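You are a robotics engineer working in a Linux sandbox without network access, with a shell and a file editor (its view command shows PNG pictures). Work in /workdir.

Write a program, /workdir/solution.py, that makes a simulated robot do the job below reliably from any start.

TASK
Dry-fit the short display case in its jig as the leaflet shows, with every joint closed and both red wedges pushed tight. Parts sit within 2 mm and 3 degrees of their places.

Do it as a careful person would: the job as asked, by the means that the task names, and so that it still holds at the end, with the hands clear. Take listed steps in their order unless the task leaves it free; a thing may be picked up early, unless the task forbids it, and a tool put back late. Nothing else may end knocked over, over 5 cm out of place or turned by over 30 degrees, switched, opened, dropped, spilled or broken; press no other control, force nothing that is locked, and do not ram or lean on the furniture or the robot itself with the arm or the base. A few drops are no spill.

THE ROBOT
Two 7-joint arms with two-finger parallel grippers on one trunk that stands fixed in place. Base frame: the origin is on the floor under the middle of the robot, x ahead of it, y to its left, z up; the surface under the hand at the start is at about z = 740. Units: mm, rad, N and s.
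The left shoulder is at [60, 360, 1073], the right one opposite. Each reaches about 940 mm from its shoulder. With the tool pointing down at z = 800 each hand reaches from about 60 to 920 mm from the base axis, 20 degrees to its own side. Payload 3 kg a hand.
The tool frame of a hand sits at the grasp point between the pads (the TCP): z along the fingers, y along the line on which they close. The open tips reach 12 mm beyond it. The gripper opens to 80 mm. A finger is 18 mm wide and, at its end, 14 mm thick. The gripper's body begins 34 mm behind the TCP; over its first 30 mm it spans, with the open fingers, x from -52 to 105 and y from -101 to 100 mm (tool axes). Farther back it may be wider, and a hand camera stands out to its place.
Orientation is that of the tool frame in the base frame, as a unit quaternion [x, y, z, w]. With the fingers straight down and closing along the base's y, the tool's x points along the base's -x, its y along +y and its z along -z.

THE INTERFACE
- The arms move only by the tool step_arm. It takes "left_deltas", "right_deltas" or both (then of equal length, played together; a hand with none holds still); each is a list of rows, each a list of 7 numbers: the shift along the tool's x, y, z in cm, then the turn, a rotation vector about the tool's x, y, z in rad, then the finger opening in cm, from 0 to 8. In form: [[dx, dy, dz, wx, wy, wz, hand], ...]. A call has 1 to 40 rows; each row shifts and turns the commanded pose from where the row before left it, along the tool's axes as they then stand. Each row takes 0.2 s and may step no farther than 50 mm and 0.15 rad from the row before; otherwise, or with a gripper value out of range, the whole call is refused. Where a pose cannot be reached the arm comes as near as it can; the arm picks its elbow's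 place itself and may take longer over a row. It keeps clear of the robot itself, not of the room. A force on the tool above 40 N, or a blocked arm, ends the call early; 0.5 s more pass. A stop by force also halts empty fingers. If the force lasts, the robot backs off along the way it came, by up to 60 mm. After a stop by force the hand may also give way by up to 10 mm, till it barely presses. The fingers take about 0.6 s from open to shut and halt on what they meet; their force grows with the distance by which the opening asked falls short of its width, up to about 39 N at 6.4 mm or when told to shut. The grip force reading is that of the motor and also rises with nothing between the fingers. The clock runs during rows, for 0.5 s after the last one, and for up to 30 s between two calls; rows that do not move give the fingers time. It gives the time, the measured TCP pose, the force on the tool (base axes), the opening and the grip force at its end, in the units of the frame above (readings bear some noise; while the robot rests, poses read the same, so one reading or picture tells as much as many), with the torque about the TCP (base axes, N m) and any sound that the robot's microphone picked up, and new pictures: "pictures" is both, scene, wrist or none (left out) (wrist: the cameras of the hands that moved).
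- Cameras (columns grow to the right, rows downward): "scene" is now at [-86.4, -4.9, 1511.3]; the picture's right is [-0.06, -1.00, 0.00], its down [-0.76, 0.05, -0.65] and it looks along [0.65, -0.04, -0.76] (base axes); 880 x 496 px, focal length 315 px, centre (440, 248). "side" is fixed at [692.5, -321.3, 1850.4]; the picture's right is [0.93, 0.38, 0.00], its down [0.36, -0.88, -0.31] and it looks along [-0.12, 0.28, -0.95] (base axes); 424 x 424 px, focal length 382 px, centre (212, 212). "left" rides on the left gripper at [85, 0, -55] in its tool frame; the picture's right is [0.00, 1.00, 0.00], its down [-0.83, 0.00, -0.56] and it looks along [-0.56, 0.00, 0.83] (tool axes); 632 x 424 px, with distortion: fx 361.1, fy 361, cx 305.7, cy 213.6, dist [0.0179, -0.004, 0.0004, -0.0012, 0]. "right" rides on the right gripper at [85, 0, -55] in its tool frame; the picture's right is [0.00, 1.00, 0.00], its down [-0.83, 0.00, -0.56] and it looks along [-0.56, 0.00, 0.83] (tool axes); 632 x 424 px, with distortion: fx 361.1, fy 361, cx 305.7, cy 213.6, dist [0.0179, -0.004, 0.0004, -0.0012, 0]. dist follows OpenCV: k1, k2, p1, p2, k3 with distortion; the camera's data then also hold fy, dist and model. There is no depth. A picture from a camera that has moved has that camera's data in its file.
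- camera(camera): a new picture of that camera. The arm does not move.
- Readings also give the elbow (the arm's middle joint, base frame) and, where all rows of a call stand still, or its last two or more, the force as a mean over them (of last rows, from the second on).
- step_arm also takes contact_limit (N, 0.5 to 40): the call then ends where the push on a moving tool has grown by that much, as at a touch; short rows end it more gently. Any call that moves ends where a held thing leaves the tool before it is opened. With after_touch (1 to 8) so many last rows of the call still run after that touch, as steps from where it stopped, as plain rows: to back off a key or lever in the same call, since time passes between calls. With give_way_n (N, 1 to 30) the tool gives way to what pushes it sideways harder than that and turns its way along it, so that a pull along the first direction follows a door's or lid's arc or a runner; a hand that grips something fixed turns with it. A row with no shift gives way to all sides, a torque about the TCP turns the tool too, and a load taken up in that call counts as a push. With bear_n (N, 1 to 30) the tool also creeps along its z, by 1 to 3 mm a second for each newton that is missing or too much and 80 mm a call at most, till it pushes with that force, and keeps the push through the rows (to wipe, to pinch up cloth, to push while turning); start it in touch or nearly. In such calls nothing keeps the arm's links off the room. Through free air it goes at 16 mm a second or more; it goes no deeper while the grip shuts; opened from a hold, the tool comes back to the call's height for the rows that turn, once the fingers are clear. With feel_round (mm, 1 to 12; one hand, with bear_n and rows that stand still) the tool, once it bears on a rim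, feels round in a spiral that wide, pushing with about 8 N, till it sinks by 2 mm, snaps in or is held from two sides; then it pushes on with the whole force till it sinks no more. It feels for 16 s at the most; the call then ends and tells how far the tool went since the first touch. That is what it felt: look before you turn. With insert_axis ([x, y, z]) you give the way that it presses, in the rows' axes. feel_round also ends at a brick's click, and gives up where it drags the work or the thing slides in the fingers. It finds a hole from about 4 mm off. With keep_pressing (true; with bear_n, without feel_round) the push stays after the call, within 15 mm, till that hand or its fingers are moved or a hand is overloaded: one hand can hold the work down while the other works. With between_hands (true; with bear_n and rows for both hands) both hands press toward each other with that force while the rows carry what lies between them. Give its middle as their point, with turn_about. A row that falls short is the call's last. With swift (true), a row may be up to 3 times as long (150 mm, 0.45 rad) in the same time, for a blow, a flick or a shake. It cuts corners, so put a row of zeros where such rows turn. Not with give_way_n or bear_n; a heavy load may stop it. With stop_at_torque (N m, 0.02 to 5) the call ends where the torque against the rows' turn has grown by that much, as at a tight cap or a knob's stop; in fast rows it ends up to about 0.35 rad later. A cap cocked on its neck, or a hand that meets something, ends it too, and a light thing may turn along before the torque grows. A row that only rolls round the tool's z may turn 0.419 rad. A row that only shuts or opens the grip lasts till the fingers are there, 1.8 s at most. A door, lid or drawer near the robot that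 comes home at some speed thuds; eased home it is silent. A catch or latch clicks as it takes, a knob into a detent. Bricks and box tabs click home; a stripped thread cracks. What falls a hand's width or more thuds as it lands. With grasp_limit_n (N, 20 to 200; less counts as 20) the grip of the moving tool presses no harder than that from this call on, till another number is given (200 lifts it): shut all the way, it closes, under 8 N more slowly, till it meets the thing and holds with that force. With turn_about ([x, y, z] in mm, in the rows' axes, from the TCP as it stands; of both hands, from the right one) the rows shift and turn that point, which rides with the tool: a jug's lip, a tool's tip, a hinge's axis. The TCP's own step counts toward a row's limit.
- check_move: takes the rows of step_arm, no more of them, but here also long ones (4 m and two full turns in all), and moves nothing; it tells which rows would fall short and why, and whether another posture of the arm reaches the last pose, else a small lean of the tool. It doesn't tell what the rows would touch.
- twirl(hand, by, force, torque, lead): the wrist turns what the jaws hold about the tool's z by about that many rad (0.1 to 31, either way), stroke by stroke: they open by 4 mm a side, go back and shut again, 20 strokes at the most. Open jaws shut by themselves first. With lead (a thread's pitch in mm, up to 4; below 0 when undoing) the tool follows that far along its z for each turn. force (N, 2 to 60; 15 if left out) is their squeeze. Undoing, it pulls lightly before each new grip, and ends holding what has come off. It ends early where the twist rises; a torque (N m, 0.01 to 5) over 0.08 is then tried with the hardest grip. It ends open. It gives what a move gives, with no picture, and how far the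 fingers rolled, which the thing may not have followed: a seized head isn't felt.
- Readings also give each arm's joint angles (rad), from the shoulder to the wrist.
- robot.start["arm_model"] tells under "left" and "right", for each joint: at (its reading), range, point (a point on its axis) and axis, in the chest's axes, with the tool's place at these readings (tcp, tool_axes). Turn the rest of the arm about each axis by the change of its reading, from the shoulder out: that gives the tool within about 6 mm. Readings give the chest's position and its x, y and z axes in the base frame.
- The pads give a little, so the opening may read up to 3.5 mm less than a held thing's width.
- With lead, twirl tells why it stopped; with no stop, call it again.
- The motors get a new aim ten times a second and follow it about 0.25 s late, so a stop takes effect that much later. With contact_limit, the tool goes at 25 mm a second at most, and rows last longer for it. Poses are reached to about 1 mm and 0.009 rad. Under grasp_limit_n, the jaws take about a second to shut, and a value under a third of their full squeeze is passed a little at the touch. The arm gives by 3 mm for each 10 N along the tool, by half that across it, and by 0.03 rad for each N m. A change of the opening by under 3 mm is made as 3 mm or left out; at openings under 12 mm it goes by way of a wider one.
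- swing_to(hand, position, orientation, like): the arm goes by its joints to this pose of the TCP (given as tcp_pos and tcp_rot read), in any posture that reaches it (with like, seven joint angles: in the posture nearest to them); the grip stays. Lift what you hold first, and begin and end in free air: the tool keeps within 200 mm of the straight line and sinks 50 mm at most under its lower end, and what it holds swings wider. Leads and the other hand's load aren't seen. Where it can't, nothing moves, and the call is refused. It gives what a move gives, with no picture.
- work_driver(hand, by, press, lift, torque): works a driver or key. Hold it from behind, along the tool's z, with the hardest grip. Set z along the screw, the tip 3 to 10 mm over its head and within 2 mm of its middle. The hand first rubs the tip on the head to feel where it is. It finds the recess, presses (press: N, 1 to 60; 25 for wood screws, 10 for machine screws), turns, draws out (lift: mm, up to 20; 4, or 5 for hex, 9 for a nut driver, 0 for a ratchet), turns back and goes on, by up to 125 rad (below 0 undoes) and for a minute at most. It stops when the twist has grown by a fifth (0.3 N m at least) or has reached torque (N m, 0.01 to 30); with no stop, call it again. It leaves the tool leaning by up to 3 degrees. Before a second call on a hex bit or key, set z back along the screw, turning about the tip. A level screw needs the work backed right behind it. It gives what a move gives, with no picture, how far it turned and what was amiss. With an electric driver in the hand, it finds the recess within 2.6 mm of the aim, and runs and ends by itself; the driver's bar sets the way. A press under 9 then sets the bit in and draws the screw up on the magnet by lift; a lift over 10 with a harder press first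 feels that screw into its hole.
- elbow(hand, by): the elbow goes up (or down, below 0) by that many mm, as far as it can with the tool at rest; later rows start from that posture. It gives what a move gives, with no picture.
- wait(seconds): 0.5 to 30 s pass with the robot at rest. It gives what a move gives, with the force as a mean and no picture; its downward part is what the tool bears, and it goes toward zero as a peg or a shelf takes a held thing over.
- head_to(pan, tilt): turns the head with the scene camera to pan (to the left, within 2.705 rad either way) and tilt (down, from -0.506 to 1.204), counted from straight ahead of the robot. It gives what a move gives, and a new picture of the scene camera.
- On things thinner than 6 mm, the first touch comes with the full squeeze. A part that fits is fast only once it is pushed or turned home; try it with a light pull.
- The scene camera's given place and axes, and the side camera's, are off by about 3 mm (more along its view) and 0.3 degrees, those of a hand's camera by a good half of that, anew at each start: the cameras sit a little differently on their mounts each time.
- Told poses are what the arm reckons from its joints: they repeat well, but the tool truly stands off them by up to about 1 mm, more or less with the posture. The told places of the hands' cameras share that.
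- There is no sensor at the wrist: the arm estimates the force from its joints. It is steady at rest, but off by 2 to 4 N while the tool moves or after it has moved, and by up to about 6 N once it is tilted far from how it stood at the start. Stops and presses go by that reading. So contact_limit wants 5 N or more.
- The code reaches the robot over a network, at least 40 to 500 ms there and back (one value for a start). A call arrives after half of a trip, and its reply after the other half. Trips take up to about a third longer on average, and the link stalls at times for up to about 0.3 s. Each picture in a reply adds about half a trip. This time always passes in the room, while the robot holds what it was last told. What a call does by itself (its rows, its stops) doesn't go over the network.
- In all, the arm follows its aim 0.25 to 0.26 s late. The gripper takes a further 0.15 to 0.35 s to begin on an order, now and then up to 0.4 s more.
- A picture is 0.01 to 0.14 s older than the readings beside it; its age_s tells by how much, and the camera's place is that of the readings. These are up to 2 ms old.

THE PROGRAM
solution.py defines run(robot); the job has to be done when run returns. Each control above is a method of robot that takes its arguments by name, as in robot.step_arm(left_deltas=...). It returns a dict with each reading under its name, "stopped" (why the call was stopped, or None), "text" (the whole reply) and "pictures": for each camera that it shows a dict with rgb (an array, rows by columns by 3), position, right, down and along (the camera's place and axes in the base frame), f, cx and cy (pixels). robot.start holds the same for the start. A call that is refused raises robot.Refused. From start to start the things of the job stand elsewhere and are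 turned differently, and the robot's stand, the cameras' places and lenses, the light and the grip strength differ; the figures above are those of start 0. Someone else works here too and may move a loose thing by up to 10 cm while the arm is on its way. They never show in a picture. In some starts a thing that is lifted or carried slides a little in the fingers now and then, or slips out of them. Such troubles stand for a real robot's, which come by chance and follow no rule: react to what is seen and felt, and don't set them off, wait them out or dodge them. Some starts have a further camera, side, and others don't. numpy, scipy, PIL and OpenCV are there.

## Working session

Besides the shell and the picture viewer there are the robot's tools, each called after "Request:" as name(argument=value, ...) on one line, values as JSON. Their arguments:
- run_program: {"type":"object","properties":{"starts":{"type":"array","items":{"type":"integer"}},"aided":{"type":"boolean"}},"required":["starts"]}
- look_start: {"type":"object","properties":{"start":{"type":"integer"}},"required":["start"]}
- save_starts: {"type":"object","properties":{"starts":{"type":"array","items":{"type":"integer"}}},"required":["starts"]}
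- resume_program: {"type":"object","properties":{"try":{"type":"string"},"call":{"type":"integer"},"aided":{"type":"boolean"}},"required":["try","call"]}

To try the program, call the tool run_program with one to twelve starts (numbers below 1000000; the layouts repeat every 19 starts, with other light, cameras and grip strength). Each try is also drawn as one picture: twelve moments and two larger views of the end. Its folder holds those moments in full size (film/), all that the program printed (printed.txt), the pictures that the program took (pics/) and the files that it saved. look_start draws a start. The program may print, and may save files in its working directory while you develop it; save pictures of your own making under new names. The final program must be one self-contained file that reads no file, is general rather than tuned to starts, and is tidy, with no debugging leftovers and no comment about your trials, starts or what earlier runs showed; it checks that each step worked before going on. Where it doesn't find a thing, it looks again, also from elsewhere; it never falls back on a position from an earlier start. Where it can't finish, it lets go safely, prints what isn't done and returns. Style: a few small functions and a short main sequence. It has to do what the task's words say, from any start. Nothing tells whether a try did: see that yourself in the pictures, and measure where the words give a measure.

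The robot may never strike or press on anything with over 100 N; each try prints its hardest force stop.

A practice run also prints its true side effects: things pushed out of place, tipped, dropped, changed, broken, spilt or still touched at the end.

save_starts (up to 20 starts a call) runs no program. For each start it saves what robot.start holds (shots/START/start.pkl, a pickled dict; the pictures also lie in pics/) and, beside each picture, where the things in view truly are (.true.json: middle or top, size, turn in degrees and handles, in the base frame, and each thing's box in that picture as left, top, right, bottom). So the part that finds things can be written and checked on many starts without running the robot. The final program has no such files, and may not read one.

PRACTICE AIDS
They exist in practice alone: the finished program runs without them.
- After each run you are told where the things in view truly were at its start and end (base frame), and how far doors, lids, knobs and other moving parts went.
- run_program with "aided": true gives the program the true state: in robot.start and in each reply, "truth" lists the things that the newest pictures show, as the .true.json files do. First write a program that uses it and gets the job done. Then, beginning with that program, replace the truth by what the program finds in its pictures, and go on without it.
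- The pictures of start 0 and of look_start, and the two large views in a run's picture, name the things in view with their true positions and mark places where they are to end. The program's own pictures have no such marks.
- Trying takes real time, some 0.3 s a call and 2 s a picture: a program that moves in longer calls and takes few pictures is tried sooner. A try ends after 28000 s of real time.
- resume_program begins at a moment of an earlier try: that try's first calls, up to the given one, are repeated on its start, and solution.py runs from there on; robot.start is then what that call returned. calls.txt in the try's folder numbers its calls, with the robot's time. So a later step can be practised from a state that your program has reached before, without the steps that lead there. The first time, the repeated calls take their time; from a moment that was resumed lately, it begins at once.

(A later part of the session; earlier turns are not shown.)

Request:
run_program(starts=[0,1,2,3,4,5,6,7,8,9,10,17])

```text
start 0: the program ran to its end; ended at 1273 s after 539 calls; force stops 0; side effects: none; picture: runs/020_start0/film.png
truly, at the start (base frame, mm): grooved cherry side middle [683.0, 10.0, 766.0], turned -90.0 degrees; grooved cherry side middle [730.0, 99.0, 766.0], turned 91.0 degrees; cherry end piece middle [494.0, 235.0, 766.0], turned 88.0 degrees; red wedge middle [684.0, -254.0, 752.0], turned 79.0 degrees; cherry end piece middle [521.0, -242.0, 766.0], turned -95.0 degrees; red wedge middle [743.0, -370.0, 752.0], turned 157.0 degrees; walnut back board middle [552.0, 496.0, 759.0], turned -98.0 degrees; walnut back board middle [541.0, 419.0, 759.0], turned -98.0 degrees; walnut back board middle [530.0, 342.0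, 759.0], turned -98.0 degrees; walnut back board middle [725.0, 472.0, 759.0], turned -98.0 degrees; walnut back board middle [714.0, 395.0, 759.0], turned -98.0 degrees; walnut back board middle [703.0, 317.0, 759.0], turned -98.0 degrees; short maple divider middle [520.0, -304.0, 769.0], turned -99.0 degrees; short maple divider middle [516.0, -334.0, 769.0], turned -99.0 degrees; short maple divider middle [511.0, -364.0, 769.0], turned -99.0 degrees; short maple divider middle [507.0, -393.0, 769.0], turned -99.0 degrees
truly, at the end (base frame, mm): grooved cherry side middle [612.0, 10.0, 778.0], turned -90.0 degrees; grooved cherry side middle [468.0, 10.0, 778.0], turned 90.0 degrees; cherry end piece middle [540.0, 162.0, 778.0], turned 90.0 degrees; red wedge middle [439.0, -73.0, 764.0], turned -90.0 degrees; cherry end piece middle [540.0, -142.0, 778.0], turned -90.0 degrees; red wedge middle [439.0, 125.0, 764.0], turned -90.0 degrees; walnut back board middle [540.0, -61.0, 761.0], turned -90.0 degrees; walnut back board middle [540.0, 35.0, 761.0], turned -90.0 degrees; walnut back board middle [540.0, 130.0, 761.0], turned -90.0 degrees; walnut back board middle [540.0, -108.0, 761.0], turned -90.0 degrees; walnut back board middle [540.0, -13.0, 761.0], turned -90.0 degrees; walnut back board middle [540.0, 83.0, 761.0], turned -90.0 degrees; short maple divider middle [541.0, 119.0, 784.0], turned -90.0 degrees; short maple divider middle [541.0, 83.0, 784.0], turned -90.0 degrees; short maple divider middle [541.0, 47.0, 784.0], turned -90.0 degrees; short maple divider middle [540.0, 11.0, 784.0], turned -90.0 degrees
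TROUBLE 14 lay_board a part slipped out of the left hand
TROUBLE 19 lay_wedge the wedge was not between the fingers

start 1: the program ran to its end; ended at 487 s after 172 calls; force stops 0; side effects: case side2 is still touched; picture: runs/020_start1/film.png
truly, at the start (base frame, mm): grooved cherry side middle [695.0, 129.0, 766.0], turned -81.0 degrees; grooved cherry side middle [735.0, -268.0, 766.0], turned -84.0 degrees; cherry end piece middle [515.0, 284.0, 766.0], turned 95.0 degrees; red wedge middle [389.0, -248.0, 752.0], turned 90.0 degrees; cherry end piece middle [466.0, -155.0, 766.0], turned -89.0 degrees; red wedge middle [619.0, -307.0, 752.0], turned 100.0 degrees; walnut back board middle [513.0, 540.0, 759.0], turned -97.0 degrees; walnut back board middle [504.0, 463.0, 759.0], turned -97.0 degrees; walnut back board middle [495.0, 385.0, 759.0], turned -97.0 degrees; walnut back board middle [687.0, 520.0, 759.0], turned -97.0 degrees; walnut back board middle [678.0, 443.0, 759.0], turned -97.0 degrees; walnut back board middle [669.0, 365.0, 759.0], turned -97.0 degrees; short maple divider middle [508.0, -213.0, 769.0], turned -91.0 degrees; short maple divider middle [507.0, -243.0, 769.0], turned -91.0 degrees; short maple divider middle [507.0, -273.0, 769.0], turned -91.0 degrees; short maple divider middle [507.0, -303.0, 769.0], turned -91.0 degrees
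truly, at the end (base frame, mm): grooved cherry side middle [586.0, 53.0, 766.0], turned -91.0 degrees; grooved cherry side middle [611.0, 58.0, 800.0], turned -90.0 degrees; cherry end piece middle [515.0, 284.0, 766.0], turned 95.0 degrees; red wedge middle [389.0, -248.0, 752.0], turned 90.0 degrees; cherry end piece middle [466.0, -155.0, 766.0], turned -89.0 degrees; red wedge middle [619.0, -307.0, 752.0], turned 100.0 degrees; walnut back board middle [513.0, 540.0, 759.0], turned -97.0 degrees; walnut back board middle [504.0, 463.0, 759.0], turned -97.0 degrees; walnut back board middle [495.0, 385.0, 759.0], turned -97.0 degrees; walnut back board middle [687.0, 520.0, 759.0], turned -97.0 degrees; walnut back board middle [678.0, 443.0, 759.0], turned -97.0 degrees; walnut back board middle [669.0, 365.0, 759.0], turned -97.0 degrees; short maple divider middle [508.0, -213.0, 769.0], turned -91.0 degrees; short maple divider middle [507.0, -243.0, 769.0], turned -91.0 degrees; short maple divider middle [507.0, -273.0, 769.0], turned -91.0 degrees; short maple divider middle [507.0, -303.0, 769.0], turned -91.0 degrees
TROUBLE 1 far_side a part slipped out of the left hand
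TROUBLE 1 far_side the side did not come down where it should
TROUBLE 1 far_side the side did not come down where it should
TROUBLE 1 far_side the side did not come down where it should

start 2: the program ran to its end; ended at 1060 s after 419 calls; force stops 0; side effects: case wedge1 is still touched; picture: runs/020_start2/film.png
truly, at the start (base frame, mm): grooved cherry side middle [792.0, 79.0, 766.0], turned -89.0 degrees; grooved cherry side middle [841.0, 48.0, 766.0], turned 92.0 degrees; cherry end piece middle [703.0, 310.0, 766.0], turned 74.0 degrees; red wedge middle [911.0, -172.0, 752.0], turned -53.0 degrees; cherry end piece middle [645.0, -189.0, 766.0], turned -87.0 degrees; red wedge middle [719.0, -397.0, 752.0], turned 123.0 degrees; walnut back board middle [584.0, 552.0, 759.0], turned -92.0 degrees; walnut back board middle [582.0, 474.0, 759.0], turned -92.0 degrees; walnut back board middle [579.0, 396.0, 759.0], turned -92.0 degrees; walnut back board middle [759.0, 546.0, 759.0], turned -92.0 degrees; walnut back board middle [757.0, 468.0, 759.0], turned -92.0 degrees; walnut back board middle [754.0, 390.0, 759.0], turned -92.0 degrees; short maple divider middle [537.0, -233.0, 769.0], turned -91.0 degrees; short maple divider middle [536.0, -263.0, 769.0], turned -91.0 degrees; short maple divider middle [536.0, -293.0, 769.0], turned -91.0 degrees; short maple divider middle [535.0, -323.0, 769.0], turned -91.0 degrees
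truly, at the end (base frame, mm): grooved cherry side middle [712.0, 61.0, 778.0], turned -90.0 degrees; grooved cherry side middle [568.0, 61.0, 778.0], turned 90.0 degrees; cherry end piece middle [640.0, 213.0, 778.0], turned 90.0 degrees; red wedge middle [914.0, -173.0, 755.0], turned 13.0 degrees; cherry end piece middle [640.0, -91.0, 778.0], turned -90.0 degrees; red wedge middle [539.0, 176.0, 764.0], turned -90.0 degrees; walnut back board middle [640.0, -10.0, 761.0], turned -90.0 degrees; walnut back board middle [640.0, 85.0, 761.0], turned -90.0 degrees; walnut back board middle [640.0, 181.0, 761.0], turned -90.0 degrees; walnut back board middle [640.0, -58.0, 761.0], turned -90.0 degrees; walnut back board middle [640.0, 38.0, 761.0], turned -90.0 degrees; walnut back board middle [640.0, 133.0, 761.0], turned -90.0 degrees; short maple divider middle [537.0, -233.0, 769.0], turned -91.0 degrees; short maple divider middle [536.0, -263.0, 769.0], turned -91.0 degrees; short maple divider middle [536.0, -293.0, 769.0], turned -91.0 degrees; short maple divider middle [535.0, -323.0, 769.0], turned -91.0 degrees
TROUBLE 3 close_corner the fingers met something beside the side
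TROUBLE 3 close_corner the fingers met something beside the side
TROUBLE 3 close_corner the fingers met something beside the side
TROUBLE 21 lay_wedge the wedge did not come down where it should
TROUBLE 21 lay_wedge the wedge did not come down where it should
TROUBLE 21 lay_wedge the wedge did not come down where it should
TROUBLE 21 lay_wedge the wedge did not come down where it should

start 3: the program ran to its end; ended at 480 s after 170 calls; force stops 0; side effects: case side2 is still touched; picture: runs/020_start3/film.png
truly, at the start (base frame, mm): grooved cherry side middle [676.0, 81.0, 766.0], turned 98.0 degrees; grooved cherry side middle [759.0, 163.0, 766.0], turned 96.0 degrees; cherry end piece middle [601.0, 347.0, 766.0], turned -114.0 degrees; red wedge middle [765.0, -160.0, 752.0], turned -29.0 degrees; cherry end piece middle [509.0, -118.0, 766.0], turned -85.0 degrees; red wedge middle [678.0, -279.0, 752.0], turned 33.0 degrees; walnut back board middle [493.0, 597.0, 759.0], turned -82.0 degrees; walnut back board middle [503.0, 519.0, 759.0], turned -82.0 degrees; walnut back board middle [514.0, 442.0, 759.0], turned -82.0 degrees; walnut back board middle [666.0, 620.0, 759.0], turned -82.0 degrees; walnut back board middle [677.0, 543.0, 759.0], turned -82.0 degrees; walnut back board middle [687.0, 466.0, 759.0], turned -82.0 degrees; short maple divider middle [521.0, -176.0, 769.0], turned -80.0 degrees; short maple divider middle [526.0, -206.0, 769.0], turned -80.0 degrees; short maple divider middle [531.0, -236.0, 769.0], turned -80.0 degrees; short maple divider middle [536.0, -265.0, 769.0], turned -80.0 degrees
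truly, at the end (base frame, mm): grooved cherry side middle [676.0, 81.0, 766.0], turned 98.0 degrees; grooved cherry side middle [612.0, 111.0, 778.0], turned -90.0 degrees; cherry end piece middle [601.0, 347.0, 766.0], turned -114.0 degrees; red wedge middle [765.0, -160.0, 752.0], turned -29.0 degrees; cherry end piece middle [540.0, 263.0, 778.0], turned 90.0 degrees; red wedge middle [678.0, -279.0, 752.0], turned 33.0 degrees; walnut back board middle [493.0, 597.0, 759.0], turned -82.0 degrees; walnut back board middle [503.0, 519.0, 759.0], turned -82.0 degrees; walnut back board middle [514.0, 442.0, 759.0], turned -82.0 degrees; walnut back board middle [666.0, 620.0, 759.0], turned -82.0 degrees; walnut back board middle [677.0, 543.0, 759.0], turned -82.0 degrees; walnut back board middle [687.0, 466.0, 759.0], turned -82.0 degrees; short maple divider middle [521.0, -176.0, 769.0], turned -80.0 degrees; short maple divider middle [526.0, -206.0, 769.0], turned -80.0 degrees; short maple divider middle [531.0, -236.0, 769.0], turned -80.0 degrees; short maple divider middle [536.0, -265.0, 769.0], turned -80.0 degrees
TROUBLE 3 close_corner the fingers met something beside the side
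TROUBLE 3 close_corner the fingers met something beside the side
TROUBLE 3 close_corner the fingers met something beside the side
TROUBLE 3 close_corner the fingers met something beside the side

start 4: the program ran to its end; ended at 671 s after 231 calls; force stops 0; side effects: none; picture: runs/020_start4/film.png
truly, at the start (base frame, mm): grooved cherry side middle [683.0, 18.0, 766.0], turned -88.0 degrees; grooved cherry side middle [738.0, 110.0, 766.0], turned 84.0 degrees; cherry end piece middle [458.0, 245.0, 766.0], turned 97.0 degrees; red wedge middle [787.0, -302.0, 752.0], turned -100.0 degrees; cherry end piece middle [545.0, -228.0, 766.0], turned -90.0 degrees; red wedge middle [684.0, -226.0, 752.0], turned 66.0 degrees; walnut back board middle [535.0, 499.0, 759.0], turned -94.0 degrees; walnut back board middle [530.0, 421.0, 759.0], turned -94.0 degrees; walnut back board middle [524.0, 343.0, 759.0], turned -94.0 degrees; walnut back board middle [710.0, 487.0, 759.0], turned -94.0 degrees; walnut back board middle [704.0, 409.0, 759.0], turned -94.0 degrees; walnut back board middle [699.0, 331.0, 759.0], turned -94.0 degrees; short maple divider middle [550.0, -294.0, 769.0], turned -106.0 degrees; short maple divider middle [542.0, -323.0, 769.0], turned -106.0 degrees; short maple divider middle [534.0, -352.0, 769.0], turned -106.0 degrees; short maple divider middle [526.0, -381.0, 769.0], turned -106.0 degrees
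truly, at the end (base frame, mm): grooved cherry side middle [612.0, 11.0, 778.0], turned -90.0 degrees; grooved cherry side middle [738.0, 110.0, 766.0], turned 84.0 degrees; cherry end piece middle [540.0, 163.0, 778.0], turned 90.0 degrees; red wedge middle [787.0, -302.0, 752.0], turned -100.0 degrees; cherry end piece middle [545.0, -228.0, 766.0], turned -90.0 degrees; red wedge middle [684.0, -226.0, 752.0], turned 66.0 degrees; walnut back board middle [535.0, 499.0, 759.0], turned -94.0 degrees; walnut back board middle [530.0, 421.0, 759.0], turned -94.0 degrees; walnut back board middle [514.0, 130.0, 761.0], turned -90.0 degrees; walnut back board middle [710.0, 487.0, 759.0], turned -94.0 degrees; walnut back board middle [704.0, 409.0, 759.0], turned -94.0 degrees; walnut back board middle [699.0, 331.0, 759.0], turned -94.0 degrees; short maple divider middle [550.0, -294.0, 769.0], turned -106.0 degrees; short maple divider middle [542.0, -323.0, 769.0], turned -106.0 degrees; short maple divider middle [534.0, -352.0, 769.0], turned -106.0 degrees; short maple divider middle [526.0, -381.0, 769.0], turned -106.0 degrees
TROUBLE 3 close_corner the fingers met something beside the side
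TROUBLE 5 seat_board the fingers met something beside the board
TROUBLE 5 seat_board the fingers met something beside the board
TROUBLE 5 seat_board the fingers met something beside the board
TROUBLE 5 seat_board the fingers met something beside the board

start 5: the program ran to its end; ended at 555 s after 200 calls; force stops 1, the hardest at 40 N; side effects: none; picture: runs/020_start5/film.png
truly, at the start (base frame, mm): grooved cherry side middle [722.0, 77.0, 766.0], turned -89.0 degrees; grooved cherry side middle [791.0, 166.0, 766.0], turned 103.0 degrees; cherry end piece middle [632.0, 290.0, 766.0], turned 94.0 degrees; red wedge middle [807.0, -120.0, 752.0], turned 72.0 degrees; cherry end piece middle [798.0, -352.0, 766.0], turned -86.0 degrees; red wedge middle [729.0, -251.0, 752.0], turned 116.0 degrees; walnut back board middle [511.0, 539.0, 759.0], turned -91.0 degrees; walnut back board middle [510.0, 461.0, 759.0], turned -91.0 degrees; walnut back board middle [509.0, 383.0, 759.0], turned -91.0 degrees; walnut back board middle [686.0, 536.0, 759.0], turned -91.0 degrees; walnut back board middle [685.0, 458.0, 759.0], turned -91.0 degrees; walnut back board middle [684.0, 380.0, 759.0], turned -91.0 degrees; short maple divider middle [565.0, -224.0, 769.0], turned -107.0 degrees; short maple divider middle [557.0, -253.0, 769.0], turned -107.0 degrees; short maple divider middle [548.0, -281.0, 769.0], turned -107.0 degrees; short maple divider middle [540.0, -310.0, 769.0], turned -107.0 degrees
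truly, at the end (base frame, mm): grooved cherry side middle [662.0, 61.0, 778.0], turned -90.0 degrees; grooved cherry side middle [791.0, 166.0, 766.0], turned 103.0 degrees; cherry end piece middle [590.0, 213.0, 778.0], turned 90.0 degrees; red wedge middle [807.0, -120.0, 752.0], turned 72.0 degrees; cherry end piece middle [798.0, -352.0, 766.0], turned -86.0 degrees; red wedge middle [729.0, -251.0, 752.0], turned 116.0 degrees; walnut back board middle [511.0, 539.0, 759.0], turned -91.0 degrees; walnut back board middle [510.0, 461.0, 759.0], turned -91.0 degrees; walnut back board middle [565.0, 180.0, 761.0], turned -90.0 degrees; walnut back board middle [686.0, 536.0, 759.0], turned -91.0 degrees; walnut back board middle [685.0, 458.0, 759.0], turned -91.0 degrees; walnut back board middle [684.0, 380.0, 759.0], turned -91.0 degrees; short maple divider middle [565.0, -224.0, 769.0], turned -107.0 degrees; short maple divider middle [557.0, -253.0, 769.0], turned -107.0 degrees; short maple divider middle [548.0, -281.0, 769.0], turned -107.0 degrees; short maple divider middle [540.0, -310.0, 769.0], turned -107.0 degrees
TROUBLE 5 seat_board the fingers met something beside the board
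TROUBLE 5 seat_board the fingers met something beside the board
TROUBLE 5 seat_board the fingers met something beside the board
TROUBLE 5 seat_board the fingers met something beside the board

start 6: the program ran to its end; ended at 953 s after 364 calls; force stops 0; side effects: none; picture: runs/020_start6/film.png
truly, at the start (base frame, mm): grooved cherry side middle [692.0, 134.0, 766.0], turned -82.0 degrees; grooved cherry side middle [761.0, 40.0, 766.0], turned -88.0 degrees; cherry end piece middle [630.0, 677.0, 766.0], turned 100.0 degrees; red wedge middle [659.0, -105.0, 752.0], turned 33.0 degrees; cherry end piece middle [511.0, -152.0, 766.0], turned -103.0 degrees; red wedge middle [766.0, -238.0, 752.0], turned 7.0 degrees; walnut back board middle [548.0, 528.0, 759.0], turned -84.0 degrees; walnut back board middle [556.0, 450.0, 759.0], turned -84.0 degrees; walnut back board middle [565.0, 373.0, 759.0], turned -84.0 degrees; walnut back board middle [722.0, 547.0, 759.0], turned -84.0 degrees; walnut back board middle [730.0, 469.0, 759.0], turned -84.0 degrees; walnut back board middle [739.0, 392.0, 759.0], turned -84.0 degrees; short maple divider middle [561.0, -225.0, 769.0], turned -80.0 degrees; short maple divider middle [566.0, -254.0, 769.0], turned -80.0 degrees; short maple divider middle [571.0, -284.0, 769.0], turned -80.0 degrees; short maple divider middle [576.0, -313.0, 769.0], turned -80.0 degrees
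truly, at the end (base frame, mm): grooved cherry side middle [612.0, 111.0, 778.0], turned -90.0 degrees; grooved cherry side middle [761.0, 40.0, 766.0], turned -88.0 degrees; cherry end piece middle [630.0, 677.0, 766.0], turned 100.0 degrees; red wedge middle [659.0, -105.0, 752.0], turned 33.0 degrees; cherry end piece middle [540.0, 262.0, 778.0], turned 90.0 degrees; red wedge middle [766.0, -238.0, 752.0], turned 7.0 degrees; walnut back board middle [541.0, 135.0, 761.0], turned -90.0 degrees; walnut back board middle [541.0, 230.0, 761.0], turned -90.0 degrees; walnut back board middle [558.0, 324.0, 752.0], turned -90.0 degrees; walnut back board middle [541.0, 40.0, 761.0], turned -90.0 degrees; walnut back board middle [541.0, 87.0, 761.0], turned -90.0 degrees; walnut back board middle [541.0, 183.0, 761.0], turned -90.0 degrees; short maple divider middle [561.0, -225.0, 769.0], turned -80.0 degrees; short maple divider middle [566.0, -254.0, 769.0], turned -80.0 degrees; short maple divider middle [571.0, -284.0, 769.0], turned -80.0 degrees; short maple divider middle [576.0, -313.0, 769.0], turned -80.0 degrees
TROUBLE 10 lay_board a part slipped out of the left hand
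TROUBLE 13 seat_board the fingers met something beside the board
TROUBLE 14 lay_board a part slipped out of the left hand
TROUBLE 14 lay_board no board can be gripped
TROUBLE 14 lay_board no board can be gripped
TROUBLE 14 lay_board no board can be gripped

start 7: the program ran to its end; ended at 1342 s after 549 calls; force stops 0; side effects: none; picture: runs/020_start7/film.png
truly, at the start (base frame, mm): grooved cherry side middle [630.0, 100.0, 766.0], turned -87.0 degrees; grooved cherry side middle [692.0, 68.0, 766.0], turned 93.0 degrees; cherry end piece middle [472.0, 344.0, 766.0], turned 85.0 degrees; red wedge middle [635.0, -169.0, 752.0], turned 29.0 degrees; cherry end piece middle [562.0, -369.0, 766.0], turned -177.0 degrees; red wedge middle [727.0, -297.0, 752.0], turned 142.0 degrees; walnut back board middle [503.0, 584.0, 759.0], turned -83.0 degrees; walnut back board middle [513.0, 506.0, 759.0], turned -83.0 degrees; walnut back board middle [523.0, 429.0, 759.0], turned -83.0 degrees; walnut back board middle [677.0, 605.0, 759.0], turned -83.0 degrees; walnut back board middle [687.0, 528.0, 759.0], turned -83.0 degrees; walnut back board middle [696.0, 451.0, 759.0], turned -83.0 degrees; short maple divider middle [435.0, -142.0, 769.0], turned -83.0 degrees; short maple divider middle [439.0, -172.0, 769.0], turned -83.0 degrees; short maple divider middle [443.0, -202.0, 769.0], turned -83.0 degrees; short maple divider middle [447.0, -232.0, 769.0], turned -83.0 degrees
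truly, at the end (base frame, mm): grooved cherry side middle [562.0, 111.0, 778.0], turned -90.0 degrees; grooved cherry side middle [418.0, 111.0, 778.0], turned 90.0 degrees; cherry end piece middle [490.0, 263.0, 778.0], turned 90.0 degrees; red wedge middle [389.0, 26.0, 764.0], turned -90.0 degrees; cherry end piece middle [490.0, -41.0, 778.0], turned -90.0 degrees; red wedge middle [389.0, 225.0, 764.0], turned -90.0 degrees; walnut back board middle [491.0, 40.0, 761.0], turned -90.0 degrees; walnut back board middle [490.0, 183.0, 761.0], turned -90.0 degrees; walnut back board middle [491.0, 231.0, 761.0], turned -90.0 degrees; walnut back board middle [490.0, -8.0, 761.0], turned -90.0 degrees; walnut back board middle [491.0, 87.0, 761.0], turned -90.0 degrees; walnut back board middle [491.0, 135.0, 761.0], turned -90.0 degrees; short maple divider middle [490.0, 219.0, 784.0], turned 90.0 degrees; short maple divider middle [491.0, 183.0, 784.0], turned 90.0 degrees; short maple divider middle [491.0, 147.0, 784.0], turned 90.0 degrees; short maple divider middle [490.0, 111.0, 784.0], turned 90.0 degrees
TROUBLE 10 lay_board a part slipped out of the left hand
TROUBLE 12 lay_board a part slipped out of the left hand

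start 8: the program ran to its end; ended at 543 s after 191 calls; force stops 0; side effects: case end1 is still touched; picture: runs/020_start8/film.png
truly, at the start (base frame, mm): grooved cherry side middle [644.0, 87.0, 766.0], turned -89.0 degrees; grooved cherry side middle [681.0, 140.0, 766.0], turned 91.0 degrees; cherry end piece middle [518.0, 656.0, 766.0], turned -81.0 degrees; red wedge middle [730.0, -168.0, 752.0], turned -129.0 degrees; cherry end piece middle [473.0, -150.0, 766.0], turned -95.0 degrees; red wedge middle [598.0, -408.0, 752.0], turned -25.0 degrees; walnut back board middle [494.0, 541.0, 759.0], turned -89.0 degrees; walnut back board middle [495.0, 463.0, 759.0], turned -89.0 degrees; walnut back board middle [496.0, 385.0, 759.0], turned -89.0 degrees; walnut back board middle [669.0, 542.0, 759.0], turned -89.0 degrees; walnut back board middle [670.0, 464.0, 759.0], turned -89.0 degrees; walnut back board middle [671.0, 386.0, 759.0], turned -89.0 degrees; short maple divider middle [450.0, -224.0, 769.0], turned -89.0 degrees; short maple divider middle [450.0, -254.0, 769.0], turned -89.0 degrees; short maple divider middle [451.0, -284.0, 769.0], turned -89.0 degrees; short maple divider middle [451.0, -314.0, 769.0], turned -89.0 degrees
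truly, at the end (base frame, mm): grooved cherry side middle [562.0, 109.0, 778.0], turned -90.0 degrees; grooved cherry side middle [681.0, 140.0, 766.0], turned 91.0 degrees; cherry end piece middle [463.0, 261.0, 800.0], turned 90.0 degrees; red wedge middle [730.0, -168.0, 752.0], turned -129.0 degrees; cherry end piece middle [468.0, 214.0, 766.0], turned -89.0 degrees; red wedge middle [598.0, -408.0, 752.0], turned -25.0 degrees; walnut back board middle [494.0, 541.0, 759.0], turned -89.0 degrees; walnut back board middle [495.0, 463.0, 759.0], turned -89.0 degrees; walnut back board middle [496.0, 385.0, 759.0], turned -89.0 degrees; walnut back board middle [669.0, 542.0, 759.0], turned -89.0 degrees; walnut back board middle [670.0, 464.0, 759.0], turned -89.0 degrees; walnut back board middle [671.0, 386.0, 759.0], turned -89.0 degrees; short maple divider middle [450.0, -224.0, 769.0], turned -89.0 degrees; short maple divider middle [450.0, -254.0, 769.0], turned -89.0 degrees; short maple divider middle [451.0, -284.0, 769.0], turned -89.0 degrees; short maple divider middle [451.0, -314.0, 769.0], turned -89.0 degrees
TROUBLE 2 left_end a part slipped out of the left hand
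TROUBLE 2 left_end the end did not come down where it should
TROUBLE 2 left_end the end did not come down where it should
TROUBLE 2 left_end the end did not come down where it should

start 9: the program ran to its end; ended at 1915 s after 689 calls; force stops 0; side effects: none; picture: runs/020_start9/film.png
truly, at the start (base frame, mm): grooved cherry side middle [781.0, -5.0, 766.0], turned -90.0 degrees; grooved cherry side middle [836.0, -123.0, 766.0], turned 88.0 degrees; cherry end piece middle [885.0, 276.0, 766.0], turned -7.0 degrees; red wedge middle [717.0, -292.0, 752.0], turned -90.0 degrees; cherry end piece middle [560.0, -219.0, 766.0], turned -100.0 degrees; red wedge middle [747.0, -461.0, 752.0], turned -173.0 degrees; walnut back board middle [561.0, 505.0, 759.0], turned -91.0 degrees; walnut back board middle [560.0, 427.0, 759.0], turned -91.0 degrees; walnut back board middle [559.0, 349.0, 759.0], turned -91.0 degrees; walnut back board middle [736.0, 502.0, 759.0], turned -91.0 degrees; walnut back board middle [735.0, 424.0, 759.0], turned -91.0 degrees; walnut back board middle [734.0, 346.0, 759.0], turned -91.0 degrees; short maple divider middle [593.0, -274.0, 769.0], turned -86.0 degrees; short maple divider middle [595.0, -304.0, 769.0], turned -86.0 degrees; short maple divider middle [598.0, -334.0, 769.0], turned -86.0 degrees; short maple divider middle [600.0, -364.0, 769.0], turned -86.0 degrees
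truly, at the end (base frame, mm): grooved cherry side middle [712.0, 11.0, 778.0], turned -90.0 degrees; grooved cherry side middle [568.0, 11.0, 778.0], turned 90.0 degrees; cherry end piece middle [640.0, -141.0, 778.0], turned -90.0 degrees; red wedge middle [540.0, -73.0, 764.0], turned -90.0 degrees; cherry end piece middle [640.0, 163.0, 778.0], turned 90.0 degrees; red wedge middle [539.0, 125.0, 764.0], turned -90.0 degrees; walnut back board middle [641.0, -61.0, 761.0], turned -90.0 degrees; walnut back board middle [641.0, 35.0, 761.0], turned -90.0 degrees; walnut back board middle [641.0, 131.0, 761.0], turned -90.0 degrees; walnut back board middle [641.0, -109.0, 761.0], turned -90.0 degrees; walnut back board middle [641.0, -13.0, 761.0], turned -90.0 degrees; walnut back board middle [641.0, 82.0, 761.0], turned -90.0 degrees; short maple divider middle [641.0, 119.0, 784.0], turned -90.0 degrees; short maple divider middle [640.0, 83.0, 784.0], turned -90.0 degrees; short maple divider middle [641.0, 47.0, 784.0], turned -90.0 degrees; short maple divider middle [640.0, 11.0, 784.0], turned -90.0 degrees
TROUBLE 1 far_side a part slipped out of the right hand
TROUBLE 3 close_corner the fingers met something beside the side
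TROUBLE 8 lay_board a part slipped out of the left hand
TROUBLE 19 lay_wedge a part slipped out of the right hand
TROUBLE 21 lay_wedge the wedge did not come down where it should
TROUBLE 21 lay_wedge the wedge did not come down where it should
TROUBLE 21 lay_wedge the wedge did not come down where it should

start 10: the program ran to its end; ended at 587 s after 236 calls; force stops 0; side effects: none; picture: runs/020_start10/film.png
truly, at the start (base frame, mm): grooved cherry side middle [723.0, 131.0, 766.0], turned -92.0 degrees; grooved cherry side middle [794.0, 125.0, 766.0], turned 96.0 degrees; cherry end piece middle [583.0, 338.0, 766.0], turned 87.0 degrees; red wedge middle [736.0, -197.0, 752.0], turned 3.0 degrees; cherry end piece middle [535.0, -109.0, 766.0], turned -87.0 degrees; red wedge middle [666.0, -377.0, 752.0], turned 28.0 degrees; walnut back board middle [529.0, 610.0, 759.0], turned -103.0 degrees; walnut back board middle [512.0, 534.0, 759.0], turned -103.0 degrees; walnut back board middle [494.0, 458.0, 759.0], turned -103.0 degrees; walnut back board middle [700.0, 571.0, 759.0], turned -103.0 degrees; walnut back board middle [682.0, 495.0, 759.0], turned -103.0 degrees; walnut back board middle [665.0, 419.0, 759.0], turned -103.0 degrees; short maple divider middle [510.0, -168.0, 769.0], turned -82.0 degrees; short maple divider middle [514.0, -198.0, 769.0], turned -82.0 degrees; short maple divider middle [518.0, -228.0, 769.0], turned -82.0 degrees; short maple divider middle [522.0, -257.0, 769.0], turned -82.0 degrees
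truly, at the end (base frame, mm): grooved cherry side middle [662.0, 111.0, 778.0], turned -90.0 degrees; grooved cherry side middle [794.0, 125.0, 766.0], turned 96.0 degrees; cherry end piece middle [590.0, 263.0, 778.0], turned 90.0 degrees; red wedge middle [736.0, -197.0, 752.0], turned 3.0 degrees; cherry end piece middle [535.0, -109.0, 766.0], turned -87.0 degrees; red wedge middle [666.0, -377.0, 752.0], turned 28.0 degrees; walnut back board middle [529.0, 610.0, 759.0], turned -103.0 degrees; walnut back board middle [512.0, 534.0, 759.0], turned -103.0 degrees; walnut back board middle [494.0, 458.0, 759.0], turned -103.0 degrees; walnut back board middle [700.0, 571.0, 759.0], turned -103.0 degrees; walnut back board middle [682.0, 495.0, 759.0], turned -103.0 degrees; walnut back board middle [565.0, 230.0, 761.0], turned -90.0 degrees; short maple divider middle [510.0, -168.0, 769.0], turned -82.0 degrees; short maple divider middle [514.0, -198.0, 769.0], turned -82.0 degrees; short maple divider middle [518.0, -228.0, 769.0], turned -82.0 degrees; short maple divider middle [522.0, -257.0, 769.0], turned -82.0 degrees
TROUBLE 3 close_corner the fingers met something beside the side
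TROUBLE 5 seat_board the fingers met something beside the board
TROUBLE 5 seat_board the fingers met something beside the board
TROUBLE 5 seat_board the fingers met something beside the board
TROUBLE 5 seat_board the fingers met something beside the board

start 17: the program ran to its end; ended at 785 s after 321 calls; force stops 1, the hardest at 40 N; side effects: none; picture: runs/020_start17/film.png
truly, at the start (base frame, mm): grooved cherry side middle [779.0, -11.0, 766.0], turned -95.0 degrees; grooved cherry side middle [829.0, -5.0, 766.0], turned 89.0 degrees; cherry end piece middle [741.0, 237.0, 766.0], turned -98.0 degrees; red wedge middle [828.0, -277.0, 752.0], turned -106.0 degrees; cherry end piece middle [617.0, -229.0, 766.0], turned -89.0 degrees; red wedge middle [747.0, -303.0, 752.0], turned -77.0 degrees; walnut back board middle [556.0, 474.0, 759.0], turned -79.0 degrees; walnut back board middle [571.0, 397.0, 759.0], turned -79.0 degrees; walnut back board middle [586.0, 321.0, 759.0], turned -79.0 degrees; walnut back board middle [727.0, 508.0, 759.0], turned -79.0 degrees; walnut back board middle [742.0, 432.0, 759.0], turned -79.0 degrees; walnut back board middle [758.0, 355.0, 759.0], turned -79.0 degrees; short maple divider middle [587.0, -275.0, 769.0], turned -92.0 degrees; short maple divider middle [586.0, -305.0, 769.0], turned -92.0 degrees; short maple divider middle [586.0, -335.0, 769.0], turned -92.0 degrees; short maple divider middle [585.0, -365.0, 769.0], turned -92.0 degrees
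truly, at the end (base frame, mm): grooved cherry side middle [712.0, 10.0, 778.0], turned -90.0 degrees; grooved cherry side middle [829.0, -5.0, 766.0], turned 89.0 degrees; cherry end piece middle [741.0, 237.0, 766.0], turned -98.0 degrees; red wedge middle [828.0, -277.0, 752.0], turned -106.0 degrees; cherry end piece middle [640.0, 162.0, 778.0], turned 90.0 degrees; red wedge middle [747.0, -303.0, 752.0], turned -77.0 degrees; walnut back board middle [556.0, 474.0, 759.0], turned -79.0 degrees; walnut back board middle [571.0, 397.0, 759.0], turned -79.0 degrees; walnut back board middle [615.0, 130.0, 761.0], turned -90.0 degrees; walnut back board middle [727.0, 508.0, 759.0], turned -79.0 degrees; walnut back board middle [742.0, 432.0, 759.0], turned -79.0 degrees; walnut back board middle [758.0, 355.0, 759.0], turned -79.0 degrees; short maple divider middle [587.0, -275.0, 769.0], turned -92.0 degrees; short maple divider middle [586.0, -305.0, 769.0], turned -92.0 degrees; short maple divider middle [586.0, -335.0, 769.0], turned -92.0 degrees; short maple divider middle [585.0, -365.0, 769.0], turned -92.0 degrees
TROUBLE 2 left_end the end does not go into its joint
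TROUBLE 2 left_end a part slipped out of the right hand
TROUBLE 3 close_corner the fingers met something beside the side
TROUBLE 3 close_corner the fingers met something beside the side
TROUBLE 5 seat_board the fingers met something beside the board
TROUBLE 5 seat_board the fingers met something beside the board
TROUBLE 5 seat_board the fingers met something beside the board
TROUBLE 5 seat_board the fingers met something beside the board
```

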